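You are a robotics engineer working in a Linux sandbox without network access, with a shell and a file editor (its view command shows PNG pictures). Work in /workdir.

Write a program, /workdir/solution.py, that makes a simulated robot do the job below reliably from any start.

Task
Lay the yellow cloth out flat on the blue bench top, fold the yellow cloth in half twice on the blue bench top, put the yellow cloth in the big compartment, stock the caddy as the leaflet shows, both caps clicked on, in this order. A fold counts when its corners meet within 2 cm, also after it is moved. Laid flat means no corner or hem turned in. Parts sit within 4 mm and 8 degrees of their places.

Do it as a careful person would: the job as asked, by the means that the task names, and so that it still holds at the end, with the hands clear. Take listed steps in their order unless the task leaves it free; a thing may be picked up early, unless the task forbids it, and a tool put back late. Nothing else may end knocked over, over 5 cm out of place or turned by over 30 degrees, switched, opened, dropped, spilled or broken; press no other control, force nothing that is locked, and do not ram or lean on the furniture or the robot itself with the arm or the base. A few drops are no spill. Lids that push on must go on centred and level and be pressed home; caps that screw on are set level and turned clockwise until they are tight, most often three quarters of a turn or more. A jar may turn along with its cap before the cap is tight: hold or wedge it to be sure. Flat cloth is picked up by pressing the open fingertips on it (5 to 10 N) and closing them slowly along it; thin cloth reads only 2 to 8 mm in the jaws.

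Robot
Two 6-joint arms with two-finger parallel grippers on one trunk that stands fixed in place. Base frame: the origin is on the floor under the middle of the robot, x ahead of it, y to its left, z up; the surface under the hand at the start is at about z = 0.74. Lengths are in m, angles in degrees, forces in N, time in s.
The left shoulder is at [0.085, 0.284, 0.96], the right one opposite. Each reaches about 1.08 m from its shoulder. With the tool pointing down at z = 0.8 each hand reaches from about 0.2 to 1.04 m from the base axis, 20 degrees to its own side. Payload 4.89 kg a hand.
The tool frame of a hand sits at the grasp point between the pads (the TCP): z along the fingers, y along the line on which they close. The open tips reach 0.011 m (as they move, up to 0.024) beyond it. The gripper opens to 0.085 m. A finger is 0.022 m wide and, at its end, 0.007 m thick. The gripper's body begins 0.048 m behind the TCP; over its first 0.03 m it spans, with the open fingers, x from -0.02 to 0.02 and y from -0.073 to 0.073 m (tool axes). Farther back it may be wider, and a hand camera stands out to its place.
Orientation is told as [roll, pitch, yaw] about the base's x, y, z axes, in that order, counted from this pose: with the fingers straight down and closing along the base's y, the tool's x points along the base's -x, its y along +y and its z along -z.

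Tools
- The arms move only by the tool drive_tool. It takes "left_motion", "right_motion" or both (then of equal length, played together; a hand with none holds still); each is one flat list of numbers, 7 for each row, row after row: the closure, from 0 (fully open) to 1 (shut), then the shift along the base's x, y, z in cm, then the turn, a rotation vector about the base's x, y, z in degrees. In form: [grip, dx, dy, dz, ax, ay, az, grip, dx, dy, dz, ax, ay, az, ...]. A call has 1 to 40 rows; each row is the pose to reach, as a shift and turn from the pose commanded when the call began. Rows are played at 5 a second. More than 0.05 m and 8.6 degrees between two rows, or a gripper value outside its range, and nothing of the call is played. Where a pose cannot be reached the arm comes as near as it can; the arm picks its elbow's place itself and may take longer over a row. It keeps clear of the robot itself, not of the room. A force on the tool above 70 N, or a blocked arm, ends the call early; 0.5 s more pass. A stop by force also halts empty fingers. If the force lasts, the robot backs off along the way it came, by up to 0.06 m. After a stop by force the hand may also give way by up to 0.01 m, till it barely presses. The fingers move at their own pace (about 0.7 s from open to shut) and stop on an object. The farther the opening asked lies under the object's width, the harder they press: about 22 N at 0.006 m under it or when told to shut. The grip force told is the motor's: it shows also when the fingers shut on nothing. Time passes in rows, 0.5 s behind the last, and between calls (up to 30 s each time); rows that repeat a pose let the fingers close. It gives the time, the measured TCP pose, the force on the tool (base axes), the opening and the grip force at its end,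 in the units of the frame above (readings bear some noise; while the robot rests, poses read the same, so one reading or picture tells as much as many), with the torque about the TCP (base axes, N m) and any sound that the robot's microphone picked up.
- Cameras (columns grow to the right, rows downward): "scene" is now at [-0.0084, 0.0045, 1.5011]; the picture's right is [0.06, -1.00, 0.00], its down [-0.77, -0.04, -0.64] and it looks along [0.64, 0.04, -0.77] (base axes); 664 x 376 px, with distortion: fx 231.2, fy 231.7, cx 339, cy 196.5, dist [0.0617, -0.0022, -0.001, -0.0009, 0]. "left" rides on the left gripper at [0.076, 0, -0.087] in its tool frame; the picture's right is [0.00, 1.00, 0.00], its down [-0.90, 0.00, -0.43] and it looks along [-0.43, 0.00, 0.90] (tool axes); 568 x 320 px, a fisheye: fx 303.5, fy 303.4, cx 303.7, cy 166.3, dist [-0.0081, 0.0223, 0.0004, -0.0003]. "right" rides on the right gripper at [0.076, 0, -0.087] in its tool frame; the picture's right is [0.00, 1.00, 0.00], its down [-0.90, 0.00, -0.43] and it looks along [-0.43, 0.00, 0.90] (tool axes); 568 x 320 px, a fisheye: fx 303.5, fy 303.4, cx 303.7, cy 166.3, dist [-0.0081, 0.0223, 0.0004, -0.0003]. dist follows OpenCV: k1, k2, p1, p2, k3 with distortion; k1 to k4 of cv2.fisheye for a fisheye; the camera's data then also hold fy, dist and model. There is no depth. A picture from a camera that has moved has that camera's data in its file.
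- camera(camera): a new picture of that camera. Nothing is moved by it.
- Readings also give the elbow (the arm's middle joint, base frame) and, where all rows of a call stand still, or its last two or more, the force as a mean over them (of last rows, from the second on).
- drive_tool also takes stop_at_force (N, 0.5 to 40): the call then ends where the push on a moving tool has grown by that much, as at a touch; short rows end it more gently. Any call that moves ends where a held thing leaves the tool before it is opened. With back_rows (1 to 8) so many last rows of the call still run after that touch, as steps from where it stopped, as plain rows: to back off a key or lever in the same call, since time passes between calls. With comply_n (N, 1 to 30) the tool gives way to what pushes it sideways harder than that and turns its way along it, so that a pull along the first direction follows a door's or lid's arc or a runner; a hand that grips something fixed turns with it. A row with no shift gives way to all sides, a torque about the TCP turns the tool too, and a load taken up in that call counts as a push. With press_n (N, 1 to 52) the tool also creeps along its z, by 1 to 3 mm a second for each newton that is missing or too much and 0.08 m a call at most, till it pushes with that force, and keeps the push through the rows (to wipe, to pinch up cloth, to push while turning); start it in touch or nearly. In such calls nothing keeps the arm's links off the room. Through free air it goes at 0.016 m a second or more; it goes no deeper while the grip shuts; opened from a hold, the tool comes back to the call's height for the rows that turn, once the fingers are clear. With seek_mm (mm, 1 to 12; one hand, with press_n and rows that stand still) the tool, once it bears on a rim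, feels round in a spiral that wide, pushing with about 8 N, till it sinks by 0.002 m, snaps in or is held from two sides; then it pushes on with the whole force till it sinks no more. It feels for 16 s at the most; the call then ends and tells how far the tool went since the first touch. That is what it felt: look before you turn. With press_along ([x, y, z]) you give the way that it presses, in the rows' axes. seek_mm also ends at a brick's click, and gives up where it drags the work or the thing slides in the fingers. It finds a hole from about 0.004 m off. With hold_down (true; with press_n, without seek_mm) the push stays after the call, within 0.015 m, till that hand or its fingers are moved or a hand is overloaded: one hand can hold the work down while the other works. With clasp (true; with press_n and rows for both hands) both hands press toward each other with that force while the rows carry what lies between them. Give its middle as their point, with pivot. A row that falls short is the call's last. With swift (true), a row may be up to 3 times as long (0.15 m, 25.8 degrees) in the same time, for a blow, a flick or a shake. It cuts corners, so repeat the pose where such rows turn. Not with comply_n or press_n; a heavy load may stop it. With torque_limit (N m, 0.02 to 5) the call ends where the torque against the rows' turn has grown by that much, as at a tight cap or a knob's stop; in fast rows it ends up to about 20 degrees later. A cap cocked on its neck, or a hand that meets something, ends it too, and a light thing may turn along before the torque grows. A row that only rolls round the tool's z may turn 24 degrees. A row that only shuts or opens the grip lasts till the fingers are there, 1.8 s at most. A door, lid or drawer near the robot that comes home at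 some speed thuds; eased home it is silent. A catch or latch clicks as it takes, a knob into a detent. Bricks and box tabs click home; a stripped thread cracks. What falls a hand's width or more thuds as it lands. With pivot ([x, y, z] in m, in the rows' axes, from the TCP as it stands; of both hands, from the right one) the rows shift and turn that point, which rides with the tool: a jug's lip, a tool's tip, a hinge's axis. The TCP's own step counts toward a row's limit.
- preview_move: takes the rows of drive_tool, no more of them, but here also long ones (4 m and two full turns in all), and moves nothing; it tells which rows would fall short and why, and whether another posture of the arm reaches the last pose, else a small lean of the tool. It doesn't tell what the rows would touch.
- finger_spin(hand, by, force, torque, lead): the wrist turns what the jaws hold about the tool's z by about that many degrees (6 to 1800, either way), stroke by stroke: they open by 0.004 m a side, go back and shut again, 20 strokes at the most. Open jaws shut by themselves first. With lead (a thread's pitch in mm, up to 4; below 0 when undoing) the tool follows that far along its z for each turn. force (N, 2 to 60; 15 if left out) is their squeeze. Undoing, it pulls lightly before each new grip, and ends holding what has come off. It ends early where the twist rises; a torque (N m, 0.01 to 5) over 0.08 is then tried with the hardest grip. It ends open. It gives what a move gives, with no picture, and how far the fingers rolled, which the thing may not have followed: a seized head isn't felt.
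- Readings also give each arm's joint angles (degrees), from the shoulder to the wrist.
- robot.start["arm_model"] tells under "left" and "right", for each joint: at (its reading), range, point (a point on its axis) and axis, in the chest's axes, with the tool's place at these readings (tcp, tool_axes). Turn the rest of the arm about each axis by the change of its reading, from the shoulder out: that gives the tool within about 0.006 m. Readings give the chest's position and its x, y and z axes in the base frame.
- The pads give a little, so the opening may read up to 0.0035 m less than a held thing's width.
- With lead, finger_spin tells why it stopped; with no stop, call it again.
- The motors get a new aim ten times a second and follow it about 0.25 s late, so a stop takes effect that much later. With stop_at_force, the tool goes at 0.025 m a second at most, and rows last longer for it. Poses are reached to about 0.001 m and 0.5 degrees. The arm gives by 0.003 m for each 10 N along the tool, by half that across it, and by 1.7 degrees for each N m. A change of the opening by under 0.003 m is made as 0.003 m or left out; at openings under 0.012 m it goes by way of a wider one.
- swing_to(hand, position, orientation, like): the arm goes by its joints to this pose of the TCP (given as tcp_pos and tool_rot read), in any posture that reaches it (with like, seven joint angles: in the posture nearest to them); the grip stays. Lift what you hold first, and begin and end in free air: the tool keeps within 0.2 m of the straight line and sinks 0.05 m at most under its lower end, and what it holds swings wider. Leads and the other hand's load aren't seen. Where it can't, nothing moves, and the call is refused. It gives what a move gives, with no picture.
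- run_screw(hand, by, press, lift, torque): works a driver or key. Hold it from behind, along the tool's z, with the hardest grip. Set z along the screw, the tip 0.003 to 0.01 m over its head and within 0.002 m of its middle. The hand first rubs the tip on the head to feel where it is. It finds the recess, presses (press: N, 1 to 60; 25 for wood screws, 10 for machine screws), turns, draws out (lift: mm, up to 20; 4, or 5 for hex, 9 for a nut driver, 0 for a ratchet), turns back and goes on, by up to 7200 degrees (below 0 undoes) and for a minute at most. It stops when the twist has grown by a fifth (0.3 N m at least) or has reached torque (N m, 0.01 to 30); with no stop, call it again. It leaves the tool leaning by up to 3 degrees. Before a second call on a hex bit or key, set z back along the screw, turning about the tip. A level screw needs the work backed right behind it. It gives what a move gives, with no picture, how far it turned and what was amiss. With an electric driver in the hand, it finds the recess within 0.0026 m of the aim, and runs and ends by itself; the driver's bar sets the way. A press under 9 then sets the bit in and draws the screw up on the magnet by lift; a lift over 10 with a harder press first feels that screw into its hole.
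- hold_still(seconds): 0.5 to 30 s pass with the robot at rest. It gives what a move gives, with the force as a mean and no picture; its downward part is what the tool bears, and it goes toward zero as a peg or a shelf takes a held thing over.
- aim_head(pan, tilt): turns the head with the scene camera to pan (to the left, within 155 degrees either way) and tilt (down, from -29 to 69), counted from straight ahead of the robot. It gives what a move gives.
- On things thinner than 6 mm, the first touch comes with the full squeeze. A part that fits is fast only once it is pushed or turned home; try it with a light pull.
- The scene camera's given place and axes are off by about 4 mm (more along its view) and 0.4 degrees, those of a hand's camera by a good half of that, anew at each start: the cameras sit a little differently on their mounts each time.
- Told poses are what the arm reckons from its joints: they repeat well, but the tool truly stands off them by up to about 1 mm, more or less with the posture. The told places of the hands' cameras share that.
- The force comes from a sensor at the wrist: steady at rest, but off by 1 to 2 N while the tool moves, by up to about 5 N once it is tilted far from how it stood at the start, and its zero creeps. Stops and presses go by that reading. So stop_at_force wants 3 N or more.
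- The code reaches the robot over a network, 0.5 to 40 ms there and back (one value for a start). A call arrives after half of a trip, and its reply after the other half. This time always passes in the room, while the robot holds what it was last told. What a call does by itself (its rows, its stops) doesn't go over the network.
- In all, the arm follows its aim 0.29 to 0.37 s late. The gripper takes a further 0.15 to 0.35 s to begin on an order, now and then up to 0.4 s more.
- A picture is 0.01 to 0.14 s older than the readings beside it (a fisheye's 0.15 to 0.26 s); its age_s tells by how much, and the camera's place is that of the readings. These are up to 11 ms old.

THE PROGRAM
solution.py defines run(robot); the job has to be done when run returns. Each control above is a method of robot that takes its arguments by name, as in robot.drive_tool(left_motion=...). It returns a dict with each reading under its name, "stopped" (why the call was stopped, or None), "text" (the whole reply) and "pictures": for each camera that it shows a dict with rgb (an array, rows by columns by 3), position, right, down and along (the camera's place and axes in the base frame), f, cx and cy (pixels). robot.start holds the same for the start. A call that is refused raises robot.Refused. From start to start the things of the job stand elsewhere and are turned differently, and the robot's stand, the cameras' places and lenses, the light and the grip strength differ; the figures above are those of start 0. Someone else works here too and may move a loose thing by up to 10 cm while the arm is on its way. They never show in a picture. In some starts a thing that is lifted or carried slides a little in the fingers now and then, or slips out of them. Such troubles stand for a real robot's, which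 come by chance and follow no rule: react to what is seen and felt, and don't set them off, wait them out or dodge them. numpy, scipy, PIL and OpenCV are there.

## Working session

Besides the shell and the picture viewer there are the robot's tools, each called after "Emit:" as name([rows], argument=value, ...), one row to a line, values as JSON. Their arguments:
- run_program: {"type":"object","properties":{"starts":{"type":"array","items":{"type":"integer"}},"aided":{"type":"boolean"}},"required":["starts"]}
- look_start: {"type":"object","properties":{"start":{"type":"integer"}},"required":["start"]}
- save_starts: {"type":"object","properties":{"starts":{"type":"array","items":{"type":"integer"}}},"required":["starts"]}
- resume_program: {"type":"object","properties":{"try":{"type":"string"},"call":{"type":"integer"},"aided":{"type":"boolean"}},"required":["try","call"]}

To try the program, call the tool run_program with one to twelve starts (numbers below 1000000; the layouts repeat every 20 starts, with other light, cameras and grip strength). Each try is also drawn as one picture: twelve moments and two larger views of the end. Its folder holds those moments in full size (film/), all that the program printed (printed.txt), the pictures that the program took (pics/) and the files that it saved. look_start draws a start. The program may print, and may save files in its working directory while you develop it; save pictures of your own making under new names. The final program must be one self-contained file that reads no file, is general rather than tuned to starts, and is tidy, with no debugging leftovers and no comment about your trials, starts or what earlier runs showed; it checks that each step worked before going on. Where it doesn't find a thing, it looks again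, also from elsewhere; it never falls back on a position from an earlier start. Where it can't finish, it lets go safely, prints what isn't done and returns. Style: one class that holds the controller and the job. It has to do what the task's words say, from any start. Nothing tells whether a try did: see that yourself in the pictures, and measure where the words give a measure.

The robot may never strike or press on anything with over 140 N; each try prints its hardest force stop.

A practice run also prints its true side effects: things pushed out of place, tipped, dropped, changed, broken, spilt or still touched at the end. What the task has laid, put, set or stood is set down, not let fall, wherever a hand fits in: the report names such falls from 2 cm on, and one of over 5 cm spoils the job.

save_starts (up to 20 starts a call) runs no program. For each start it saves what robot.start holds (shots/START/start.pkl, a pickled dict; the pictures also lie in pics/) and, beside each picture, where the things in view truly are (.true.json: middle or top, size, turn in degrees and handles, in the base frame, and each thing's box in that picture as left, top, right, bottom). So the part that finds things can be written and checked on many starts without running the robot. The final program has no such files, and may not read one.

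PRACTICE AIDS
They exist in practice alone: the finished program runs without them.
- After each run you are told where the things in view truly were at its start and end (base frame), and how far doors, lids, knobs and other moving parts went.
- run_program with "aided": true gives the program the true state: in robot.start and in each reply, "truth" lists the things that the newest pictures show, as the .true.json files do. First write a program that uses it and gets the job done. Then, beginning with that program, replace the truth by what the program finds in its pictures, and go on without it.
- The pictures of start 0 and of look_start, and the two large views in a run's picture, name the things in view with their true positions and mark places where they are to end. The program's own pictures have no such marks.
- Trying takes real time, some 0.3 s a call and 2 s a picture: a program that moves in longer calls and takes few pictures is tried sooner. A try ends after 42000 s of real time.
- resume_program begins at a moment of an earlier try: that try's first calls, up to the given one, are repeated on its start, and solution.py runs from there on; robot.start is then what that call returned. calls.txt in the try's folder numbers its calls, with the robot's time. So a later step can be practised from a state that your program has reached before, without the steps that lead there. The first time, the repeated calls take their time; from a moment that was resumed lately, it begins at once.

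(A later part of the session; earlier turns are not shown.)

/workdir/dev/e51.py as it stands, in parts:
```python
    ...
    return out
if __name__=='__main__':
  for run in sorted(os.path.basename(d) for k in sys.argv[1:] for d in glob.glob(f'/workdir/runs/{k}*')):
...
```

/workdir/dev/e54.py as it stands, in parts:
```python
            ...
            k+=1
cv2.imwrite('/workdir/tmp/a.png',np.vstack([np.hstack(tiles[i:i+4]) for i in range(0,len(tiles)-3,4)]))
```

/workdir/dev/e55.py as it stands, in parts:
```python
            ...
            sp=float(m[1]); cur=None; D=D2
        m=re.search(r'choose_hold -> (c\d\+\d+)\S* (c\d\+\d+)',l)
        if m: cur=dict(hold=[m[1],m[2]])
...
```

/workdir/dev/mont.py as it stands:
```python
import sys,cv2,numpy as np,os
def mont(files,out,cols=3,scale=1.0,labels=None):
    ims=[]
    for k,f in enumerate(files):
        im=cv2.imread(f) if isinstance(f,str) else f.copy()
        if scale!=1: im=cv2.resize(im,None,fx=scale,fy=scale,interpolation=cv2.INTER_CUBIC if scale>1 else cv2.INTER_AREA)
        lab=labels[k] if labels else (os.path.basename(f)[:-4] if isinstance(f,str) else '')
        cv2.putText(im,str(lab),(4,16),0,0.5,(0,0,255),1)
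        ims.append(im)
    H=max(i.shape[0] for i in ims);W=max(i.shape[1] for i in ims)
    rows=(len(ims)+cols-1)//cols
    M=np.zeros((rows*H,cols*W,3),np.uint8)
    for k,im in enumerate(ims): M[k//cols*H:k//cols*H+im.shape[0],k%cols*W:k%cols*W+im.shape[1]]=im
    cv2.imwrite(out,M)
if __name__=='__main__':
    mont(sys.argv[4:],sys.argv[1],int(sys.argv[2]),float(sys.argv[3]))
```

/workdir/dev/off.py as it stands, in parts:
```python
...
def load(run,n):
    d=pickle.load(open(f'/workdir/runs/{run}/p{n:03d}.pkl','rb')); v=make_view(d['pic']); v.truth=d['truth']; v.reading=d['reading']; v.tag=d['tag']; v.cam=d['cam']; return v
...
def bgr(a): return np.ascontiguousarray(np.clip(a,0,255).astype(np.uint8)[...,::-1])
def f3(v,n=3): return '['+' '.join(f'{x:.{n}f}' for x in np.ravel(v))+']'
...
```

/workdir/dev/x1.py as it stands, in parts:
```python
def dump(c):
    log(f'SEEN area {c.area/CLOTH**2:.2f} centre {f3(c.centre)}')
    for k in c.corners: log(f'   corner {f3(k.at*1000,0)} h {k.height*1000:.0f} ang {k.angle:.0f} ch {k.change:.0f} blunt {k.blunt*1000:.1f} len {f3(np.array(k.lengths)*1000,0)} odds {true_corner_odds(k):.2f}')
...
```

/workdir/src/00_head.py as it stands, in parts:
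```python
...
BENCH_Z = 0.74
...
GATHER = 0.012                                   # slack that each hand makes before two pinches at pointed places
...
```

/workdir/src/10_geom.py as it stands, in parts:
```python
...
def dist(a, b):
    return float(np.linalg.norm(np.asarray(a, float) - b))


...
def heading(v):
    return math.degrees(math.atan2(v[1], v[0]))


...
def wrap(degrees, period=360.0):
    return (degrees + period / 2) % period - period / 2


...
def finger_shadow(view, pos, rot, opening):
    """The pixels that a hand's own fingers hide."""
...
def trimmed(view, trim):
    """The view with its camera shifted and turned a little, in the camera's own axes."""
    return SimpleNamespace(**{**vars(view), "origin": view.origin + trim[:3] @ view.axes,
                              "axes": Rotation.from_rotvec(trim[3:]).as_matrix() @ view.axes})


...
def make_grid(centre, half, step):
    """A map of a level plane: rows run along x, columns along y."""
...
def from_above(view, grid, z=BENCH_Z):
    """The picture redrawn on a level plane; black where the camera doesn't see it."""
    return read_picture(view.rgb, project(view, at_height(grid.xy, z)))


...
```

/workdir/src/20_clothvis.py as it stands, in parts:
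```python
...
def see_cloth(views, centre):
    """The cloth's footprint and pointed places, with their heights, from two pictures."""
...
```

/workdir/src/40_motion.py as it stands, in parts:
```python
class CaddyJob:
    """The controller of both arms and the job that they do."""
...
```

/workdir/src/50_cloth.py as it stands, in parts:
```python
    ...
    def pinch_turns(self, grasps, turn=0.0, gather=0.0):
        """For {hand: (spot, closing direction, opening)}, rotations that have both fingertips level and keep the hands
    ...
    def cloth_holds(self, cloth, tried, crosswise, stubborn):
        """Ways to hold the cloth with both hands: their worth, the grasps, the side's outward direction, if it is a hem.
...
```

```bash
cd /workdir/dev && cat > e56.py <<'E'
import glob,re,os,numpy as np
A=[]
for run in sorted(os.path.basename(d) for k in ('051','062','064','065') for d in glob.glob(f'/workdir/runs/{k}_*')):
    r=[]
    for l in open(f'/workdir/runs/{run}/log.txt'):
        m=re.search(r'survey_cloth -> ([\d.]+) \[([^\]]*)\] wavy ([\d.]+) blunt ([\d.]+) \| \[([^\]]*)\] z\[([^\]]*)\] open ([\d.]+)',l)
        if m and float(m[1])>.93:
            S=np.array(m[2].split(),float); D=np.array(m[5].split(),float)[[0,3,5,2]]; z=np.array(m[6].split(),float)
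            A.append((run[1:3]+' '+run[9:],float(m[1]),np.sort(S),float(m[3]),float(m[4]),np.sort(D),z,float(m[7])))
for a in sorted(A,key=lambda a:np.ptp(a[2])):
    if a[4]<7.5 and a[3]<7: print(a[0].ljust(7),a[1],a[2].astype(int),'ptp %2.0f'%np.ptp(a[2]),'wavy',a[3],'blunt',a[4],'| true',a[5].astype(int),'zmax %2.0f'%a[6].max(),'open',a[7],'ratio %.3f'%(a[2].sum()/a[5].sum()))
E
python e56.py
```

```text
62 135  1.01 [294 295 296 296] ptp  2 wavy 2.9 blunt 3.9 | true [289 293 293 296] zmax  8 open 0.98 ratio 1.009
65 194  1.01 [295 295 296 297] ptp  2 wavy 2.1 blunt 4.2 | true [286 292 293 294] zmax 13 open 1.0 ratio 1.015
51 106  0.99 [292 293 293 295] ptp  3 wavy 3.6 blunt 6.5 | true [281 289 293 293] zmax 13 open 0.99 ratio 1.015
51 107  1.0 [293 294 295 296] ptp  3 wavy 1.8 blunt 5.1 | true [289 294 295 296] zmax 15 open 1.0 ratio 1.003
51 111  1.01 [294 294 296 297] ptp  3 wavy 3.3 blunt 4.0 | true [289 290 290 294] zmax 10 open 0.98 ratio 1.015
64 166  1.0 [293 294 295 296] ptp  3 wavy 2.7 blunt 4.7 | true [288 291 295 296] zmax  4 open 0.99 ratio 1.007
65 181  0.99 [291 291 294 294] ptp  3 wavy 3.9 blunt 7.1 | true [285 290 292 294] zmax 13 open 0.98 ratio 1.008
65 183  1.0 [292 293 294 295] ptp  3 wavy 2.6 blunt 3.9 | true [290 291 297 297] zmax  3 open 1.0 ratio 0.999
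65 197  1.0 [293 294 295 296] ptp  3 wavy 3.1 blunt 3.5 | true [291 293 295 295] zmax 10 open 0.99 ratio 1.003
51 105  1.01 [295 295 296 299] ptp  4 wavy 1.7 blunt 2.3 | true [290 295 295 297] zmax  8 open 0.99 ratio 1.007
51 118  1.0 [292 293 295 296] ptp  4 wavy 1.7 blunt 2.5 | true [295 295 295 297] zmax  6 open 1.0 ratio 0.995
62 120  0.99 [290 294 294 294] ptp  4 wavy 1.6 blunt 5.0 | true [290 292 292 293] zmax  9 open 0.98 ratio 1.004
62 120  0.99 [290 294 294 294] ptp  4 wavy 1.5 blunt 4.8 | true [290 292 292 293] zmax  9 open 0.98 ratio 1.004
62 120  0.99 [290 294 294 294] ptp  4 wavy 1.6 blunt 4.7 | true [290 292 292 293] zmax  9 open 0.98 ratio 1.004
62 122  1.01 [293 294 295 297] ptp  4 wavy 3.8 blunt 5.3 | true [291 293 294 295] zmax  1 open 0.99 ratio 1.005
62 124  1.01 [294 294 295 298] ptp  4 wavy 2.2 blunt 3.8 | true [291 296 296 298] zmax  4 open 0.99 ratio 1.000
62 139  0.98 [289 292 292 293] ptp  4 wavy 2.1 blunt 6.0 | true [288 291 291 291] zmax 11 open 0.98 ratio 1.004
62 141  1.0 [292 294 295 296] ptp  4 wavy 4.2 blunt 6.7 | true [286 288 292 293] zmax 12 open 1.0 ratio 1.016
65 182  1.01 [294 296 297 298] ptp  4 wavy 1.8 blunt 5.1 | true [292 293 295 296] zmax  6 open 1.0 ratio 1.008
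65 188  1.01 [292 295 296 296] ptp  4 wavy 2.7 blunt 2.5 | true [293 295 296 297] zmax  9 open 0.99 ratio 0.998
51 109  1.01 [293 294 296 298] ptp  5 wavy 1.7 blunt 4.1 | true [289 294 294 297] zmax 13 open 1.0 ratio 1.006
51 111  0.99 [290 292 293 295] ptp  5 wavy 1.9 blunt 4.4 | true [286 290 295 296] zmax  6 open 0.97 ratio 1.003
51 112  0.99 [290 291 295 295] ptp  5 wavy 2.5 blunt 4.9 | true [287 288 293 294] zmax  6 open 0.98 ratio 1.008
51 112  1.0 [291 294 294 296] ptp  5 wavy 1.4 blunt 3.3 | true [292 294 294 296] zmax  7 open 0.99 ratio 0.999
62 120  0.99 [290 294 295 295] ptp  5 wavy 1.8 blunt 5.4 | true [290 292 292 293] zmax  9 open 0.98 ratio 1.006
62 120  0.99 [289 294 294 294] ptp  5 wavy 1.5 blunt 4.9 | true [290 292 292 293] zmax  9 open 0.98 ratio 1.003
62 120  0.99 [290 294 294 295] ptp  5 wavy 2.0 blunt 4.9 | true [290 292 292 293] zmax  9 open 0.98 ratio 1.005
62 120  1.0 [290 294 295 295] ptp  5 wavy 1.9 blunt 5.6 | true [290 292 292 293] zmax  9 open 0.98 ratio 1.006
62 120  0.99 [290 294 295 295] ptp  5 wavy 1.5 blunt 5.0 | true [290 292 292 293] zmax  9 open 0.98 ratio 1.006
62 120  0.99 [289 294 294 294] ptp  5 wavy 1.5 blunt 5.0 | true [290 292 292 293] zmax  9 open 0.98 ratio 1.003
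62 120  0.99 [290 294 295 295] ptp  5 wavy 1.8 blunt 4.9 | true [290 292 292 293] zmax  9 open 0.98 ratio 1.006
62 120  0.99 [290 294 294 295] ptp  5 wavy 2.3 blunt 4.8 | true [290 292 292 293] zmax  9 open 0.98 ratio 1.005
62 120  0.99 [290 294 294 295] ptp  5 wavy 1.6 blunt 5.1 | true [290 292 292 293] zmax  9 open 0.98 ratio 1.005
62 120  1.0 [290 294 294 295] ptp  5 wavy 1.6 blunt 5.3 | true [290 292 292 293] zmax  9 open 0.98 ratio 1.005
62 120  0.99 [290 294 294 295] ptp  5 wavy 2.3 blunt 4.9 | true [290 292 292 293] zmax  9 open 0.98 ratio 1.005
62 122  1.01 [292 296 297 297] ptp  5 wavy 1.3 blunt 6.9 | true [290 294 295 297] zmax  2 open 1.0 ratio 1.005
62 136  1.0 [291 293 295 296] ptp  5 wavy 1.4 blunt 4.9 | true [287 290 294 294] zmax 13 open 1.0 ratio 1.009
62 139  0.99 [290 290 295 295] ptp  5 wavy 2.5 blunt 5.8 | true [288 290 291 292] zmax  9 open 0.96 ratio 1.008
64 161  1.0 [292 294 295 297] ptp  5 wavy 2.9 blunt 5.4 | true [284 289 293 294] zmax  8 open 0.98 ratio 1.016
64 165  1.0 [292 293 296 297] ptp  5 wavy 3.6 blunt 4.6 | true [290 290 293 294] zmax  4 open 0.99 ratio 1.009
64 167  0.98 [288 290 292 293] ptp  5 wavy 2.2 blunt 5.0 | true [285 286 289 294] zmax  9 open 0.97 ratio 1.008
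64 168  1.01 [293 296 297 298] ptp  5 wavy 3.5 blunt 5.1 | true [291 294 296 297] zmax  9 open 0.98 ratio 1.005
65 184  1.01 [292 295 296 297] ptp  5 wavy 2.7 blunt 4.8 | true [290 294 295 296] zmax  1 open 0.99 ratio 1.004
65 189  1.01 [292 295 295 297] ptp  5 wavy 4.4 blunt 5.0 | true [290 291 291 292] zmax 12 open 0.99 ratio 1.013
65 191  0.99 [291 292 293 296] ptp  5 wavy 1.7 blunt 3.6 | true [291 292 294 294] zmax 11 open 0.98 ratio 1.001
65 192  1.0 [293 293 293 298] ptp  5 wavy 1.5 blunt 6.9 | true [285 288 296 297] zmax 16 open 1.0 ratio 1.009
51 105  1.01 [291 295 295 297] ptp  6 wavy 1.9 blunt 4.1 | true [289 291 295 296] zmax 13 open 0.99 ratio 1.006
51 108  1.01 [292 296 297 298] ptp  6 wavy 3.0 blunt 3.8 | true [290 292 293 295] zmax  9 open 1.0 ratio 1.011
51 110  1.0 [291 292 297 297] ptp  6 wavy 2.7 blunt 7.3 | true [288 292 294 295] zmax  6 open 0.99 ratio 1.007
51 121  1.0 [291 291 296 297] ptp  6 wavy 2.1 blunt 4.9 | true [293 294 294 295] zmax  8 open 0.99 ratio 0.999
62 120  0.99 [289 294 294 295] ptp  6 wavy 2.2 blunt 4.8 | true [290 292 292 293] zmax  9 open 0.98 ratio 1.004
64 160  1.0 [292 293 294 298] ptp  6 wavy 1.4 blunt 2.9 | true [294 294 295 295] zmax  4 open 1.0 ratio 0.999
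64 165  0.97 [287 288 292 293] ptp  6 wavy 3.5 blunt 2.7 | true [286 289 294 295] zmax  8 open 0.95 ratio 0.997
64 167  1.01 [292 293 297 298] ptp  6 wavy 1.6 blunt 3.1 | true [293 294 294 296] zmax  6 open 1.0 ratio 1.003
64 178  0.99 [290 290 295 296] ptp  6 wavy 2.9 blunt 5.6 | true [292 293 293 294] zmax  1 open 1.0 ratio 0.999
65 187  1.01 [292 294 296 298] ptp  6 wavy 2.6 blunt 6.2 | true [290 292 292 295] zmax  1 open 1.0 ratio 1.009
65 197  0.99 [290 290 294 296] ptp  6 wavy 1.4 blunt 3.5 | true [291 294 294 295] zmax  9 open 0.99 ratio 0.997
51 104  1.0 [290 295 295 297] ptp  7 wavy 2.1 blunt 3.9 | true [290 291 294 295] zmax  6 open 1.0 ratio 1.006
51 121  1.0 [291 295 295 298] ptp  7 wavy 1.9 blunt 5.1 | true [288 292 295 296] zmax 10 open 1.0 ratio 1.007
62 137  1.0 [292 293 294 299] ptp  7 wavy 1.9 blunt 3.6 | true [292 294 296 299] zmax  3 open 1.0 ratio 0.997
62 139  1.0 [290 294 297 297] ptp  7 wavy 2.3 blunt 3.6 | true [294 296 296 297] zmax  8 open 1.0 ratio 0.996
64 169  0.98 [287 292 294 294] ptp  7 wavy 4.2 blunt 5.2 | true [286 288 291 292] zmax 10 open 0.97 ratio 1.009
64 169  1.0 [290 294 297 297] ptp  7 wavy 2.4 blunt 4.6 | true [287 293 294 296] zmax  8 open 1.0 ratio 1.007
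64 179  1.0 [291 293 296 298] ptp  7 wavy 3.6 blunt 5.1 | true [292 293 294 297] zmax  7 open 0.99 ratio 1.002
65 181  0.98 [288 289 294 295] ptp  7 wavy 1.6 blunt 6.8 | true [290 291 292 294] zmax  7 open 0.98 ratio 0.999
62 123  0.99 [289 291 292 297] ptp  8 wavy 1.4 blunt 6.5 | true [285 290 291 292] zmax 14 open 0.97 ratio 1.009
62 132  1.01 [290 295 298 298] ptp  8 wavy 3.3 blunt 6.2 | true [289 290 294 296] zmax  1 open 0.99 ratio 1.010
65 184  1.0 [290 291 294 298] ptp  8 wavy 2.6 blunt 2.2 | true [291 293 294 298] zmax  4 open 1.0 ratio 0.997
65 188  0.97 [285 286 293 293] ptp  8 wavy 1.9 blunt 2.6 | true [286 292 294 295] zmax 11 open 0.95 ratio 0.991
65 191  0.96 [285 286 287 293] ptp  8 wavy 4.8 blunt 5.6 | true [275 281 291 293] zmax  3 open 0.95 ratio 1.010
51 107  1.01 [290 293 298 299] ptp  9 wavy 2.2 blunt 4.1 | true [290 291 294 296] zmax  4 open 0.99 ratio 1.008
64 170  1.0 [288 294 296 297] ptp  9 wavy 1.7 blunt 4.6 | true [291 292 293 295] zmax 11 open 0.98 ratio 1.003
65 181  0.99 [289 292 293 298] ptp  9 wavy 1.9 blunt 7.0 | true [287 289 291 292] zmax 13 open 0.98 ratio 1.011
51 110  1.0 [290 293 295 300] ptp 10 wavy 2.1 blunt 4.7 | true [289 291 295 298] zmax  3 open 1.0 ratio 1.004
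51 118  0.99 [287 291 293 297] ptp 10 wavy 1.9 blunt 2.1 | true [291 294 296 297] zmax  9 open 0.99 ratio 0.992
62 133  1.0 [288 295 295 298] ptp 10 wavy 6.1 blunt 5.0 | true [284 291 291 296] zmax  9 open 0.99 ratio 1.012
62 134  1.0 [289 292 296 299] ptp 10 wavy 2.5 blunt 5.1 | true [291 292 292 295] zmax  8 open 1.0 ratio 1.005
62 141  0.98 [286 288 295 296] ptp 10 wavy 3.5 blunt 5.6 | true [284 287 288 288] zmax 11 open 0.97 ratio 1.016
65 192  1.0 [288 294 297 298] ptp 10 wavy 3.6 blunt 7.2 | true [283 292 295 297] zmax  6 open 1.0 ratio 1.009
65 195  1.0 [287 291 297 297] ptp 10 wavy 2.9 blunt 4.9 | true [288 290 293 296] zmax  7 open 0.99 ratio 1.004
51 109  0.99 [287 292 296 298] ptp 11 wavy 2.3 blunt 4.5 | true [292 294 295 295] zmax  8 open 0.98 ratio 0.997
62 139  0.99 [288 289 294 299] ptp 11 wavy 1.0 blunt 3.1 | true [292 295 296 298] zmax  1 open 1.0 ratio 0.991
51 112  0.96 [283 287 291 295] ptp 12 wavy 2.6 blunt 6.3 | true [283 285 286 292] zmax  8 open 0.96 ratio 1.009
62 134  0.99 [286 294 295 298] ptp 12 wavy 5.0 blunt 7.2 | true [283 288 289 295] zmax  2 open 0.97 ratio 1.016
51 105  0.99 [285 294 295 298] ptp 13 wavy 4.2 blunt 5.0 | true [268 286 293 293] zmax  7 open 0.97 ratio 1.028
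62 123  0.98 [285 288 293 298] ptp 13 wavy 1.7 blunt 5.3 | true [288 293 293 293] zmax 10 open 0.97 ratio 0.997
62 133  0.97 [283 289 290 296] ptp 13 wavy 4.6 blunt 4.9 | true [278 283 288 290] zmax 15 open 0.97 ratio 1.017
62 133  0.99 [286 293 296 299] ptp 13 wavy 5.8 blunt 7.2 | true [280 284 291 293] zmax  8 open 0.98 ratio 1.023
51 111  0.96 [281 288 290 296] ptp 15 wavy 4.0 blunt 5.5 | true [274 281 288 291] zmax  7 open 0.96 ratio 1.019
64 160  0.98 [282 290 296 297] ptp 15 wavy 5.4 blunt 6.2 | true [285 288 289 293] zmax  2 open 0.97 ratio 1.009
65 183  0.95 [276 289 291 291] ptp 15 wavy 5.3 blunt 4.5 | true [264 284 293 297] zmax  2 open 0.96 ratio 1.008
65 189  0.96 [280 283 295 295] ptp 15 wavy 2.8 blunt 4.0 | true [272 283 292 294] zmax  6 open 0.96 ratio 1.011
65 197  0.95 [280 281 290 296] ptp 16 wavy 2.5 blunt 4.4 | true [267 281 287 295] zmax  9 open 0.95 ratio 1.015
51 109  0.96 [277 290 293 294] ptp 17 wavy 6.5 blunt 5.7 | true [280 289 291 296] zmax  6 open 0.95 ratio 0.998
62 136  0.94 [277 277 291 294] ptp 17 wavy 5.3 blunt 6.1 | true [264 276 286 290] zmax 12 open 0.93 ratio 1.021
64 165  0.96 [275 290 292 292] ptp 17 wavy 4.2 blunt 6.6 | true [266 276 291 293] zmax  8 open 0.94 ratio 1.020
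62 136  0.95 [277 286 289 296] ptp 19 wavy 6.0 blunt 6.3 | true [264 278 287 292] zmax 13 open 0.95 ratio 1.024
65 195  0.97 [276 293 294 295] ptp 19 wavy 6.3 blunt 5.7 | true [261 290 293 294] zmax  7 open 0.96 ratio 1.018
51 105  0.96 [274 291 293 294] ptp 20 wavy 6.4 blunt 5.7 | true [277 288 290 296] zmax  9 open 0.94 ratio 1.001
51 105  0.98 [276 294 295 296] ptp 20 wavy 6.0 blunt 4.0 | true [268 292 292 296] zmax  4 open 0.97 ratio 1.011
64 161  0.96 [275 289 293 295] ptp 20 wavy 3.3 blunt 5.3 | true [256 268 288 292] zmax  2 open 0.94 ratio 1.043
64 163  0.96 [277 285 296 297] ptp 20 wavy 3.0 blunt 5.6 | true [287 288 291 292] zmax  9 open 0.96 ratio 0.997
65 194  0.97 [277 289 294 298] ptp 21 wavy 4.8 blunt 5.3 | true [279 282 289 295] zmax  2 open 0.95 ratio 1.011
62 136  0.96 [273 291 293 296] ptp 23 wavy 5.4 blunt 4.8 | true [282 289 291 296] zmax  1 open 0.95 ratio 0.996
62 136  0.96 [274 289 291 297] ptp 23 wavy 6.0 blunt 5.7 | true [275 289 290 294] zmax  1 open 0.95 ratio 1.003
51 105  0.94 [271 282 295 295] ptp 24 wavy 5.2 blunt 4.6 | true [267 283 290 294] zmax  9 open 0.93 ratio 1.008
62 136  0.96 [272 290 293 297] ptp 25 wavy 6.8 blunt 5.0 | true [277 290 292 295] zmax  1 open 0.97 ratio 0.998
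65 195  0.98 [273 294 296 299] ptp 26 wavy 6.5 blunt 5.3 | true [261 291 291 293] zmax  7 open 0.96 ratio 1.023
64 161  0.96 [271 291 291 298] ptp 27 wavy 4.9 blunt 3.6 | true [263 290 293 294] zmax  2 open 0.95 ratio 1.010
64 161  0.96 [272 286 299 300] ptp 28 wavy 5.6 blunt 6.9 | true [276 281 293 294] zmax  5 open 0.96 ratio 1.011
64 161  0.95 [267 292 292 297] ptp 30 wavy 5.3 blunt 4.9 | true [274 283 291 292] zmax  5 open 0.94 ratio 1.007
```

```bash
cd /workdir/dev && cat > e57.py <<'E'
exec(open('/workdir/dev/off.py').read())
import re
out=[]
for run in sorted(os.path.basename(d) for k in ('040','048','051','062','064','065') for d in glob.glob(f'/workdir/runs/{k}_*')):
    L=open(f'/workdir/runs/{run}/log.txt').read().split('\n'); cams=[]; k=0
    fits=[[np.array(x.split(),float) for x in re.findall(r'\[([^\]]*)\]',l)] for l in L if '.. fit_caddy' in l]
    if len(fits)<3: continue
    trim=fits[2][1]/1000
    for l in L:
        m=re.match(r'#(\d+) camera',l)
        if m: cams.append(int(m[1]))
        m=re.search(r'survey_cloth -> ([\d.]+)',l)
        if m:
            if float(m[1])<.72:
                V=[]
                for n in cams[-2:]:
                    v=load(run,n); r=v.reading; t=v.truth; v=trimmed(v,trim)
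                    v.valid=np.float32(~finger_shadow(v,np.array(r['right_tcp_pos']),Rotation.from_euler('xyz',r['right_tool_rot'],degrees=True),r['right_finger_gap'])); V.append(v)
                h=V[1].origin[2]-BENCH_Z; c=see_cloth(V,V[1].origin[:2]+[-0.16*h,0.21*h])
                if c is not None and 'yellow cloth' in t:
                    g=make_grid(c.centre,.22,.002); c.im=bgr(from_above(V[1],g)); c.g=g; c.views=None; c.grid.xy=None
                    out.append((run,k,c,np.array(t['yellow cloth']['own_corners'])))
            k+=1
pickle.dump([(a,b,vars(c),d) for a,b,c,d in out],open('/workdir/tmp/heaps.pkl','wb')); print(len(out))
E
time python e57.py
cat > e58.py <<'E'
exec(open('/workdir/dev/off.py').read())
D=pickle.load(open('/workdir/tmp/heaps.pkl','rb'))
for run,k,c,C in sorted(D,key=lambda d:int(d[0][9:])%20):
    c=SimpleNamespace(**c)
    if k: continue
    lab=lambda q:(lambda d:('c%d'%d.argmin() if d.min()<.02 else 'n%d'%d.argmin() if d.min()<.045 else '--'))(np.linalg.norm(C[:,:2]-q,axis=1))
    K=sorted(c.corners,key=lambda q:-q.odds)
    print(run[1:3],'%2d'%(int(run[9:])%20),'%.2f'%c.spread,' '.join(f'{lab(q.at)}:{q.odds:.2f}' for q in K[:6]).ljust(48),'true 01 03 21 23 | 02',f3([dist(C[a,:2],C[b,:2])*1e3 for a,b in((0,1),(0,3),(2,1),(2,3),(0,2))],0))
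E
python e58.py
```

```text
544
40  0 0.18 c2:0.74 --:0.14 c0:0.10 c0:0.09 --:0.05 --:0.00  true 01 03 21 23 | 02 [107 65 153 177 231]
48  0 0.19 c2:0.73 c0:0.16 --:0.14 c0:0.10 --:0.04 --:0.00  true 01 03 21 23 | 02 [107 65 153 177 231]
62  0 0.18 c2:0.73 c0:0.27 --:0.15 --:0.06 --:0.05 c0:0.03  true 01 03 21 23 | 02 [107 65 153 177 231]
64  0 0.18 c2:0.74 c0:0.22 --:0.14 c0:0.10 --:0.06 --:0.00  true 01 03 21 23 | 02 [107 65 153 177 231]
40  1 0.20 c2:0.71 n2:0.70 n3:0.53 c0:0.26 c3:0.04 c3:0.03  true 01 03 21 23 | 02 [117 71 119 193 212]
48  1 0.20 c2:0.71 n3:0.66 n2:0.62 c0:0.26 c3:0.04 c3:0.03  true 01 03 21 23 | 02 [117 71 119 193 212]
51  1 0.20 n2:0.69 c2:0.68 n3:0.67 c0:0.31 c3:0.04 c3:0.04  true 01 03 21 23 | 02 [117 71 119 193 212]
62  1 0.20 n2:0.70 c2:0.68 n3:0.55 c0:0.27 c3:0.04 c3:0.03  true 01 03 21 23 | 02 [117 71 119 193 212]
64  1 0.20 c2:0.70 n2:0.66 n3:0.46 c0:0.30 c3:0.03 c3:0.03  true 01 03 21 23 | 02 [117 71 119 193 212]
65  1 0.20 c2:0.69 n2:0.67 n3:0.62 c0:0.31 c3:0.03 c3:0.03  true 01 03 21 23 | 02 [117 71 119 193 212]
40  2 0.21 c2:0.77 c3:0.56 c0:0.36 n0:0.07 --:0.06 --:0.00  true 01 03 21 23 | 02 [111 90 140 180 227]
48  2 0.20 c2:0.76 c3:0.51 c0:0.14 n0:0.12 --:0.05 --:0.00  true 01 03 21 23 | 02 [111 90 140 180 227]
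62  2 0.21 c2:0.73 c0:0.36 c3:0.31 n0:0.07 --:0.06 --:0.00  true 01 03 21 23 | 02 [111 90 140 180 227]
65  2 0.21 c2:0.77 c3:0.52 c0:0.49 n0:0.07 --:0.07 --:0.00  true 01 03 21 23 | 02 [111 90 140 180 227]
40  3 0.18 c2:0.87 --:0.34 c0:0.33 c3:0.10 --:0.00 --:0.00  true 01 03 21 23 | 02 [100 115 123 168 216]
48  3 0.18 c2:0.81 --:0.38 c0:0.31 c3:0.14 --:0.00 --:0.00  true 01 03 21 23 | 02 [100 115 123 168 216]
62  3 0.19 c2:0.62 --:0.34 c0:0.27 c3:0.11 --:0.00 --:0.00  true 01 03 21 23 | 02 [100 115 123 168 216]
64  3 0.18 c2:0.80 --:0.35 c0:0.26 c3:0.12 --:0.00 --:0.00  true 01 03 21 23 | 02 [100 115 123 168 216]
65  3 0.17 c2:0.81 --:0.40 c3:0.14 --:0.07 c0:0.00 --:0.00  true 01 03 21 23 | 02 [100 115 123 168 216]
40  4 0.20 c2:0.76 c3:0.60 --:0.13 c0:0.12 n0:0.09 --:0.09  true 01 03 21 23 | 02 [109 88 144 195 235]
51  4 0.20 c2:0.76 c3:0.61 n0:0.17 c0:0.14 n0:0.09 --:0.08  true 01 03 21 23 | 02 [109 88 144 195 235]
62  4 0.20 c2:0.68 c3:0.58 c0:0.29 n3:0.23 --:0.09 n0:0.09  true 01 03 21 23 | 02 [109 88 144 195 235]
65  4 0.20 c2:0.75 c3:0.60 c0:0.14 n3:0.11 n0:0.10 --:0.09  true 01 03 21 23 | 02 [109 88 144 195 235]
40  5 0.24 c2:0.78 c3:0.63 c0:0.48 n3:0.13 --:0.09 c0:0.09  true 01 03 21 23 | 02 [113 88 141 188 235]
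51  5 0.24 c2:0.71 c3:0.56 n3:0.12 --:0.10 --:0.00 c0:0.00  true 01 03 21 23 | 02 [113 88 141 188 235]
64  5 0.24 c2:0.77 c3:0.56 c0:0.44 n3:0.29 --:0.10 c0:0.09  true 01 03 21 23 | 02 [113 88 141 188 235]
40  6 0.22 c0:0.72 c3:0.56 --:0.10 c0:0.05 --:0.00 c2:0.00  true 01 03 21 23 | 02 [107 65 118 182 202]
51  6 0.21 c0:0.74 c2:0.61 c3:0.57 --:0.10 c0:0.05 --:0.00  true 01 03 21 23 | 02 [107 65 118 182 202]
64  6 0.22 c0:0.60 c3:0.57 --:0.09 c0:0.06 --:0.00 c2:0.00  true 01 03 21 23 | 02 [107 65 118 182 202]
40  7 0.18 c2:0.70 n1:0.22 c0:0.13 --:0.09 n2:0.07 c3:0.02  true 01 03 21 23 | 02 [96 56 143 207 234]
51  7 0.18 c2:0.73 n1:0.17 c0:0.12 --:0.09 n2:0.09 n3:0.02  true 01 03 21 23 | 02 [96 56 143 207 234]
64  7 0.18 c2:0.72 n1:0.27 c0:0.13 --:0.09 n2:0.07 c3:0.03  true 01 03 21 23 | 02 [96 56 143 207 234]
65  7 0.18 c2:0.71 n1:0.33 c0:0.13 --:0.09 n2:0.08 c3:0.03  true 01 03 21 23 | 02 [96 56 143 207 234]
40  8 0.26 c3:0.59 c2:0.40 --:0.06 --:0.05 --:0.00 --:0.00  true 01 03 21 23 | 02 [120 129 118 179 199]
51  8 0.26 c0:0.67 c3:0.55 c2:0.31 --:0.07 --:0.03 --:0.00  true 01 03 21 23 | 02 [120 129 118 179 199]
64  8 0.26 c3:0.61 c2:0.49 --:0.17 --:0.07 --:0.00 --:0.00  true 01 03 21 23 | 02 [120 129 118 179 199]
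65  8 0.26 c3:0.59 c2:0.49 --:0.17 --:0.07 --:0.00 --:0.00  true 01 03 21 23 | 02 [120 129 118 179 199]
40  9 0.26 c2:0.73 c3:0.60 c0:0.45 --:0.11 c0:0.09 --:0.00  true 01 03 21 23 | 02 [106 104 150 201 237]
51  9 0.26 c2:0.74 c3:0.62 n0:0.23 c0:0.15 --:0.10 n0:0.07  true 01 03 21 23 | 02 [106 104 150 201 237]
64  9 0.26 c2:0.77 c3:0.61 n0:0.56 c0:0.50 n0:0.22 --:0.10  true 01 03 21 23 | 02 [106 104 150 201 237]
65  9 0.26 c2:0.74 c3:0.62 c0:0.41 n0:0.23 --:0.12 n0:0.08  true 01 03 21 23 | 02 [106 104 150 201 237]
40 10 0.26 c2:0.78 --:0.54 c3:0.54 c0:0.25 --:0.10 --:0.04  true 01 03 21 23 | 02 [116 117 155 197 254]
51 10 0.25 c2:0.76 c3:0.61 --:0.51 c0:0.23 --:0.09 --:0.00  true 01 03 21 23 | 02 [116 117 155 197 254]
64 10 0.26 c2:0.78 c3:0.60 --:0.29 c0:0.28 --:0.10 --:0.09  true 01 03 21 23 | 02 [116 117 155 197 254]
40 11 0.28 c2:0.71 c0:0.59 c3:0.52 n0:0.28 n1:0.16 --:0.07  true 01 03 21 23 | 02 [106 116 158 213 247]
51 11 0.28 c2:0.71 c0:0.47 c3:0.43 n0:0.31 n1:0.10 --:0.07  true 01 03 21 23 | 02 [106 116 158 213 247]
64 11 0.28 c2:0.72 c0:0.58 c3:0.46 n1:0.19 n0:0.17 --:0.07  true 01 03 21 23 | 02 [106 116 158 213 247]
65 11 0.28 c2:0.71 c0:0.49 c3:0.42 n0:0.38 n1:0.20 --:0.07  true 01 03 21 23 | 02 [106 116 158 213 247]
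48 12 0.24 c3:0.59 c0:0.58 n2:0.45 --:0.41 c2:0.18 c0:0.07  true 01 03 21 23 | 02 [113 96 107 157 190]
51 12 0.24 c0:0.61 c3:0.59 n2:0.54 c2:0.24 --:0.11 c0:0.07  true 01 03 21 23 | 02 [113 96 107 157 190]
62 12 0.24 c0:0.65 c3:0.57 n2:0.41 c2:0.23 --:0.18 c0:0.07  true 01 03 21 23 | 02 [113 96 107 157 190]
65 12 0.24 c0:0.63 c3:0.58 n2:0.44 --:0.29 c2:0.25 c0:0.06  true 01 03 21 23 | 02 [113 96 107 157 190]
48 13 0.21 c2:0.32 --:0.09 c0:0.09 --:0.00 n2:0.00 --:0.00  true 01 03 21 23 | 02 [110 63 107 152 192]
62 13 0.21 c2:0.32 c0:0.22 --:0.10 c0:0.08 --:0.00 n2:0.00  true 01 03 21 23 | 02 [110 63 107 152 192]
48 14 0.15 c3:0.40 c0:0.15 --:0.08 c0:0.08 n2:0.04 --:0.03  true 01 03 21 23 | 02 [108 93 109 148 193]
62 14 0.18 c3:0.40 c2:0.19 --:0.08 c0:0.08 c0:0.06 n2:0.04  true 01 03 21 23 | 02 [108 93 109 148 193]
65 14 0.18 c3:0.61 c2:0.24 c0:0.08 --:0.08 n2:0.04 c0:0.04  true 01 03 21 23 | 02 [108 93 109 148 193]
48 15 0.24 c0:0.93 c2:0.77 --:0.68 --:0.06 --:0.05 c3:0.04  true 01 03 21 23 | 02 [122 138 136 172 241]
62 15 0.24 c2:0.79 --:0.41 --:0.06 --:0.04 c3:0.03 c0:0.00  true 01 03 21 23 | 02 [122 138 136 172 241]
65 15 0.24 c2:0.78 --:0.36 --:0.06 --:0.03 c3:0.02 c0:0.00  true 01 03 21 23 | 02 [122 138 136 172 241]
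48 16 0.21 c2:0.89 c0:0.62 c3:0.60 --:0.11 --:0.00 n3:0.00  true 01 03 21 23 | 02 [93 84 146 204 221]
62 16 0.20 c2:0.65 c3:0.61 --:0.12 --:0.00 c0:0.00 n3:0.00  true 01 03 21 23 | 02 [93 84 146 204 221]
48 17 0.24 c3:0.64 c2:0.62 n0:0.51 --:0.08 c0:0.04 --:0.00  true 01 03 21 23 | 02 [106 110 149 192 235]
51 17 0.24 c2:0.69 c3:0.60 c0:0.27 c0:0.14 --:0.08 --:0.02  true 01 03 21 23 | 02 [106 110 149 192 235]
62 17 0.24 c2:0.77 c3:0.63 --:0.08 n0:0.06 --:0.00 n0:0.00  true 01 03 21 23 | 02 [106 110 149 192 235]
65 17 0.24 c2:0.79 c3:0.65 --:0.08 --:0.04 --:0.00 n0:0.00  true 01 03 21 23 | 02 [106 110 149 192 235]
48 18 0.19 c0:0.69 c3:0.64 n0:0.10 c0:0.08 --:0.07 n3:0.03  true 01 03 21 23 | 02 [109 120 150 198 238]
51 18 0.19 c2:0.89 c0:0.55 c3:0.42 --:0.15 c0:0.08 --:0.07  true 01 03 21 23 | 02 [109 120 150 198 238]
64 18 0.18 c3:0.52 --:0.07 n3:0.04 --:0.04 --:0.00 n2:0.00  true 01 03 21 23 | 02 [109 120 150 198 238]
48 19 0.26 c2:0.70 c3:0.51 c0:0.38 --:0.00 --:0.00 --:0.00  true 01 03 21 23 | 02 [103 122 137 200 230]
62 19 0.26 c2:0.74 c3:0.62 --:0.08 --:0.00 --:0.00 c0:0.00  true 01 03 21 23 | 02 [103 122 137 200 230]
64 19 0.26 c2:0.71 c3:0.61 c0:0.33 --:0.00 --:0.00 --:0.00  true 01 03 21 23 | 02 [103 122 137 200 230]
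real	1m46.704s
user	1m10.896s
sys	0m22.420s
```

```bash
cd /workdir/dev && grep -n "def obstacles" -A16 ../src/60_stock.py; grep -n "def floor_at" -A10 ../src/*.py; cat > e59.py <<'E'
exec(open('/workdir/dev/off.py').read())
import re
D=pickle.load(open('/workdir/tmp/heaps.pkl','rb'))
def job():
    j=CaddyJob.__new__(CaddyJob); j.laid_toward=np.zeros(2); j.obstacles=lambda:np.array([[2,2,.77]]); j.floor_at=lambda s:BENCH_Z; return j
if __name__=='__main__':
  for run,k,c,C in sorted(D,key=lambda d:int(d[0][9:])%20):
    c=SimpleNamespace(**c)
    if k or run<'062': continue
    lab=lambda q:(lambda d:('c%d'%d.argmin() if d.min()<.02 else 'n%d'%d.argmin() if d.min()<.045 else '--'))(np.linalg.norm(C[:,:2]-q,axis=1))
    j=job(); H=sorted(j.cloth_holds(c,[],False,False),key=lambda h:-h[0]); s=''
    nm=lambda g:lab(min(c.corners,key=lambda q:dist(q.at+.03*q.inward,g[0])).at)
    for w,(l,r),o,b in H[:4]:
        turn=wrap(90-heading(l[0]-r[0])); rots=j.pinch_turns({'left':l,'right':r},turn,GATHER)
        s+=f' {nm(l)}{nm(r)} w{w*100:.1f} d{dist(l[0],r[0])*1e3:.0f} h{90-turn:.0f} {"ok" if rots else "NO"} |'
    L=open(f'/workdir/runs/{run}/log.txt').read(); i=L.index('choose_hold'); 
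    print(run[1:3],'%2d'%(int(run[9:])%20),s,re.findall(r'can_follow -> (\w)',L[:i]),re.findall(r'pull_taut -> ([\d.]+)',L)[0],re.findall(r'survey_cloth -> ([\d.]+)',L)[1])
E
python e59.py
```

```text
102:    def obstacles(self, *ignored):
103-        """Points on the parts, the tray, the caddy and the leaflet that stands behind it."""
104-        points = [mantle(PARTS[name], pose, np.linspace(0, PARTS[name].height, 12), 16)[0].reshape(-1, 3)
105-                  for name, pose in self.parts.items() if name not in ignored]
106-        points += [at_height(placed(self.caddy, rectangle(CADDY_HALF)), z) for z in (CADDY_RIM, CADDY_RIM - 0.015)]
107-        points += [at_height(placed(self.caddy, make_grid(INSERT_AT, INSERT_HALF, 0.012).xy.reshape(-1, 2)), INSERT_TOP)]
108-        if self.tray is not None:
109-            points += [at_height(placed(self.tray, rectangle(np.subtract(TRAY_HALF, wall))), TRAY_RIM) for wall in (0, 0.003)]
110-        far = self.far_side()
111-        points += [[xyz(self.caddy[:2] + far * (0.12 + 0.37 * up) + across(far) * aside, BENCH_Z + up)
112-                    for up in np.arange(0.09, 0.28, 0.02) for aside in np.arange(-0.3, 0.31, 0.02)]]
113-        return np.vstack(points)
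114-
115-    # ------------------------------------------------------------ stocking the caddy
116-
117-    def best_pose(self, choices, opening, floor, obstacles):
118-        """Of (cost, positions, rotation) for the left hand, the one that has the most room for the least cost."""
../src/60_stock.py:45:    def floor_at(self, spot):
../src/60_stock.py-46-        """The height of what a part would stand on."""
../src/60_stock.py-47-        for frame, middle, half, z in ((self.caddy, INSERT_AT, INSERT_HALF, INSERT_TOP),
../src/60_stock.py-48-                                       (self.caddy, (0, 0), CADDY_HALF, CADDY_FLOOR + 0.008),
../src/60_stock.py-49-                                       (self.tray, (0, 0), TRAY_HALF, TRAY_FLOOR)):
../src/60_stock.py-50-            if frame is not None and (np.abs(seen_from(frame, spot) - middle) < half).all():
../src/60_stock.py-51-                return z
../src/60_stock.py-52-        return BENCH_Z
../src/60_stock.py-53-
../src/60_stock.py-54-    def locate(self, name, views, grid):
../src/60_stock.py-55-        """The likeliest pose of a part that doesn't clash with the others, and its likeness."""
62  0  c2c0 w11.5 d199 h29 ok | c2-- w5.2 d175 h24 ok | c2c0 w2.9 d202 h26 ok | c2n1 w1.7 d138 h55 ok | ['T'] 0.254 0.28
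64  0  c2c0 w9.2 d203 h25 ok | c2c0 w5.5 d196 h30 ok | c2-- w5.0 d174 h24 ok | c2n1 w1.5 d139 h54 ok | ['T'] 0.254 0.38
62  1  c2n3 w15.4 d170 h14 ok | n2n3 w13.3 d163 h16 ok | c2c0 w11.8 d164 h14 ok | n2c0 w9.1 d157 h16 ok | [] 0.242 0.39
64  1  c2n3 w13.6 d171 h14 ok | c2c0 w13.2 d165 h14 ok | n2n3 w10.9 d163 h17 ok | n2c0 w9.5 d157 h16 ok | [] 0.261 0.39
65  1  c2n3 w17.4 d170 h13 ok | n2n3 w14.3 d163 h16 ok | c2n3 w13.2 d165 h13 ok | n2n3 w9.7 d157 h16 ok | ['T'] 0.266 0.33
62  2  c2c0 w12.2 d199 h36 ok | c2c3 w11.2 d125 h68 ok | c2n0 w3.6 d192 h39 ok | c2-- w2.4 d171 h34 NO | ['T'] 0.202 0.41
65  2  c2c3 w18.5 d127 h68 ok | c2c0 w16.8 d200 h36 ok | c2n0 w3.8 d193 h39 ok | c2-- w2.7 d172 h34 NO | ['T'] 0.243 0.42
62  3  c2c0 w7.2 d172 h19 ok | --c0 w4.2 d179 h11 ok | c2c3 w4.2 d111 h46 ok | c0-- w3.0 d179 h191 ok | ['T'] 0.187 0.34
64  3  c2c0 w9.0 d184 h19 ok | c2c3 w5.4 d124 h47 ok | --c0 w4.1 d188 h11 ok | --c3 w3.2 d116 h36 ok | ['T'] 0.193 0.25
65  3  c2c3 w6.6 d123 h46 ok | --c3 w4.3 d105 h35 ok | ---- w2.6 d161 h2 ok | c2-- w2.5 d163 h12 ok | ['T'] 0.134 0.55
62  4  c2c3 w18.0 d139 h65 ok | c2n3 w10.9 d169 h39 ok | c2c0 w9.8 d204 h34 ok | c2n0 w4.3 d201 h37 ok | ['T'] 0.260 0.92
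65  4  c2c3 w20.7 d138 h64 ok | c2n3 w7.3 d173 h43 ok | c2c0 w6.2 d203 h34 ok | c2n0 w5.4 d201 h37 ok | ['T'] 0.248 0.91
64  5  c2c3 w20.7 d137 h66 ok | c2c0 w18.0 d206 h36 ok | c2n3 w15.2 d170 h42 ok | c2c0 w4.5 d196 h42 ok | ['T'] 0.172 0.24
64  6  c2c0 w1.4 d188 h13 ok | c2c3 w1.4 d137 h43 ok | --c0 w1.1 d195 h0 ok | --c0 w1.0 d173 h-17 ok | ['T'] 0.221 0.27
64  7  c2c0 w5.3 d195 h23 ok | c2c3 w3.6 d148 h40 ok | c2-- w3.2 d184 h17 ok | c2c3 w2.8 d167 h40 ok | ['T'] 0.277 0.42
65  7  c2c0 w5.2 d195 h22 ok | c2c3 w3.2 d164 h39 ok | c2-- w3.1 d184 h16 ok | n2n1 w1.3 d132 h33 NO | ['T'] 0.278 0.40
64  8  n2c3 w13.1 d127 h64 ok | n2-- w3.2 d154 h27 ok | n2-- w1.4 d150 h15 NO | n2c0 w1.0 d163 h20 ok | ['T'] 0.191 0.68
65  8  n2c3 w12.8 d127 h64 ok | n2-- w3.4 d154 h28 ok | --c3 w2.0 d118 h140 ok | n2-- w1.4 d150 h15 NO | ['T'] 0.199 0.67
64  9  c2c0 w22.7 d209 h31 ok | c2-- w20.6 d188 h34 ok | c2c3 w17.2 d145 h67 ok | c2n0 w12.2 d173 h36 ok | ['T'] 0.249 0.42
65  9  c2c0 w18.3 d208 h30 ok | c2c3 w16.8 d145 h66 ok | c2n0 w11.9 d173 h35 ok | c2n0 w4.1 d201 h34 ok | ['T'] 0.255 0.40
64 10  c2c3 w16.1 d140 h67 ok | c2-- w15.3 d184 h39 ok | c2c0 w15.1 d198 h38 ok | c2-- w4.1 d185 h31 ok | ['T'] 0.223 0.74
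64 11  c2c0 w24.7 d219 h33 ok | c2c3 w12.7 d155 h71 ok | c2n0 w9.8 d189 h43 ok | c2n1 w9.2 d150 h49 ok | ['T'] 0.150 0.30
65 11  c2c0 w22.5 d218 h33 ok | c2n0 w18.8 d185 h38 ok | c2c3 w11.1 d155 h71 ok | c2n1 w9.5 d143 h45 ok | ['T'] 0.144 0.30
62 12  n2c0 w12.6 d184 h24 ok | n2c3 w9.7 d123 h63 ok | c2c0 w6.6 d194 h24 ok | c2c3 w5.4 d131 h60 ok | ['T'] 0.299 0.47
65 12  n2c0 w13.3 d184 h24 ok | n2c3 w10.6 d123 h63 ok | n2-- w7.6 d144 h32 ok | c2c0 w7.0 d194 h24 ok | ['T'] 0.333 0.50
62 13  c2c0 w3.1 d182 h19 ok | c2c0 w1.4 d164 h26 ok | c2-- w1.2 d154 h19 NO | c2-- w0.8 d108 h88 ok | ['T'] 0.304 0.42
62 14  c2c3 w3.1 d113 h63 ok | n2c3 w1.3 d105 h66 ok | c2c0 w1.0 d178 h31 ok | c2c0 w0.8 d183 h27 ok | ['T'] 0.157 0.52
65 14  c2c3 w5.5 d113 h63 ok | n2c3 w1.8 d104 h66 ok | c2c0 w1.1 d178 h31 ok | c2c0 w0.9 d182 h28 ok | ['T'] 0.240 0.79
62 15  c2-- w17.4 d165 h35 ok | c2-- w3.1 d173 h27 ok | c2c0 w2.2 d188 h31 ok | c2c3 w2.0 d127 h71 ok | ['T'] 0.200 0.33
65 15  c2-- w15.6 d167 h36 ok | c2-- w3.1 d173 h27 ok | c2c0 w2.1 d189 h31 ok | c2c3 w1.8 d127 h71 ok | ['T'] 0.282 0.42
62 16  c2c3 w21.5 d153 h47 ok | c2-- w3.0 d167 h11 ok | --c2 w2.1 d167 h191 ok | c2c0 w1.5 d180 h15 ok | ['T'] 0.239 0.89
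62 17  c2c3 w17.9 d136 h58 ok | c2n0 w4.9 d175 h31 ok | c2-- w3.2 d180 h20 ok | c2-- w1.9 d185 h25 ok | ['T'] 0.251 0.84
65 17  c2c3 w18.7 d136 h59 ok | c2-- w4.3 d174 h32 ok | c2-- w3.3 d180 h20 ok | c2-- w2.1 d182 h25 ok | ['T'] 0.240 0.82
64 18  n2c3 w1.1 d119 h73 ok | --c3 w0.8 d103 h65 ok | --n0 w0.3 d160 h14 ok | n0c3 w0.3 d136 h153 ok | ['T'] 0.147 0.58
62 19  c2c3 w16.9 d145 h60 ok | c2-- w2.9 d168 h20 ok | c2c0 w1.7 d192 h24 ok | c2-- w1.1 d119 h83 ok | ['T'] 0.219 0.86
64 19  c2c3 w16.0 d145 h60 ok | c2c0 w10.4 d182 h25 ok | c2-- w1.1 d171 h18 ok | c2-- w1.0 d119 h83 ok | ['T'] 0.243 0.80
```

```bash
cd /workdir/dev && cat > e60.py <<'E'
from e59 import *
seen=set()
for run,k,c,C in sorted(D,key=lambda d:int(d[0][9:])%20):
    c=SimpleNamespace(**c)
    if k or run<'051' or int(run[9:])%20 in seen: continue
    seen.add(int(run[9:])%20)
    lab=lambda q:(lambda d:('c%d'%d.argmin() if d.min()<.02 else 'n%d'%d.argmin() if d.min()<.045 else '--'))(np.linalg.norm(C[:,:2]-q,axis=1))
    E=c.edge[::4]; chord=np.linalg.norm(E[:,None]-E,axis=-1).max()
    a=min(c.corners,key=lambda q:dist(q.at,C[2,:2]))
    print(int(run[9:])%20,'chord %.0f'%(chord*1e3),lab(a.at),'%.2f'%a.odds,'|',' '.join(f'{lab(q.at)}:{q.odds:.2f}/{dist(q.at,a.at)/chord:.2f}' for q in sorted(c.corners,key=lambda q:-q.odds) if dist(q.at,a.at)>.135))
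tiles=[];seen=set()
for run,k,c,C in sorted(D,key=lambda d:int(d[0][9:])%20):
    c=SimpleNamespace(**c)
    if k or run<'051' or int(run[9:])%20 in seen: continue
    seen.add(int(run[9:])%20); im=cv2.resize(c.im[35:-35,35:-35],None,fx=2,fy=2); px=lambda q:tuple(int(x) for x in (299-((q[:2]-c.g.corner)/c.g.step-35)*2)[::-1]); im=im[::-1,::-1].copy()
    for i,q in enumerate(C): cv2.circle(im,px(q),2,(0,0,255),-1); cv2.putText(im,str(i),px(q),0,.5,(0,0,255),1)
    for q in c.corners: cv2.circle(im,px(q.at),int(2+8*q.odds),(255,255,255),1)
    cv2.putText(im,str(int(run[9:])%20),(3,14),0,.5,(255,255,255),1); tiles.append(im)
cv2.imwrite('/workdir/tmp/a.png',np.vstack([np.hstack(tiles[i:i+5]) for i in range(0,20,5)]))
E
python e60.py
```

```text
0 chord 243 c2 0.73 | c0:0.27/0.98 --:0.15/0.75 c0:0.03/0.95 n1:0.00/0.71
1 chord 218 c2 0.68 | n3:0.67/0.90 c0:0.31/0.93 c3:0.04/0.89 c3:0.04/0.88 --:0.00/0.72 --:0.00/0.73
2 chord 248 c2 0.73 | c0:0.36/0.92 c3:0.31/0.73 n0:0.07/0.93 --:0.06/0.73 n3:0.00/0.69
3 chord 262 c2 0.62 | c0:0.27/0.80 c3:0.11/0.64 --:0.00/0.64
4 chord 252 c2 0.76 | c3:0.61/0.78 n0:0.17/0.80 c0:0.14/0.93 n0:0.09/0.96 --:0.08/0.76 n3:0.00/0.73
5 chord 253 c2 0.71 | c3:0.56/0.74 n3:0.12/0.79 --:0.10/0.72 c0:0.00/0.92 --:0.00/0.64
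6 chord 221 c2 0.61 | c0:0.74/0.92 c3:0.57/0.80 --:0.10/0.77 c0:0.05/0.93 --:0.00/0.75
7 chord 248 c2 0.73 | n1:0.17/0.56 c0:0.12/0.97 --:0.09/0.78 n3:0.02/0.83 c3:0.02/0.84
8 chord 250 c2 0.31 | c0:0.67/0.81 c3:0.55/0.72 --:0.07/0.56 --:0.03/0.67 --:0.00/0.63
9 chord 262 c2 0.74 | c3:0.62/0.76 n0:0.23/0.78 c0:0.15/0.90 --:0.10/0.74 n0:0.07/0.92 --:0.00/0.63
10 chord 268 c2 0.76 | c3:0.61/0.73 --:0.51/0.81 c0:0.23/0.93 --:0.09/0.75 --:0.00/0.59
11 chord 271 c2 0.71 | c0:0.47/0.92 c3:0.43/0.78 n0:0.31/0.80 n1:0.10/0.68 --:0.07/0.77 n0:0.07/0.94 n3:0.00/0.72 --:0.00/0.55
12 chord 237 c2 0.24 | c0:0.61/0.81 c3:0.59/0.66 --:0.11/0.67 c0:0.07/0.82 --:0.06/0.60 --:0.00/0.60
13 chord 228 c2 0.32 | c0:0.22/0.85 --:0.10/0.64 c0:0.08/0.86 --:0.00/0.72 --:0.00/0.62
14 chord 225 c2 0.19 | c3:0.40/0.66 --:0.08/0.65 c0:0.08/0.88 c0:0.06/0.86 --:0.02/0.64 n0:0.01/0.73
15 chord 267 c2 0.79 | --:0.41/0.73 --:0.06/0.70 c3:0.03/0.64 c0:0.00/0.90 n3:0.00/0.60
16 chord 227 c2 0.65 | c3:0.61/0.90 --:0.12/0.80 c0:0.00/0.98 n3:0.00/0.85 --:0.00/0.63
17 chord 261 c2 0.69 | c3:0.60/0.73 c0:0.27/0.92 c0:0.14/0.90 --:0.08/0.73 --:0.02/0.76 --:0.00/0.60
18 chord 242 c2 0.89 | c0:0.55/0.98 c3:0.42/0.80 --:0.15/0.85 c0:0.08/0.99 --:0.07/0.79 n3:0.03/0.74
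19 chord 247 c2 0.74 | c3:0.62/0.81 --:0.08/0.72 c0:0.00/0.92 --:0.00/0.66
```

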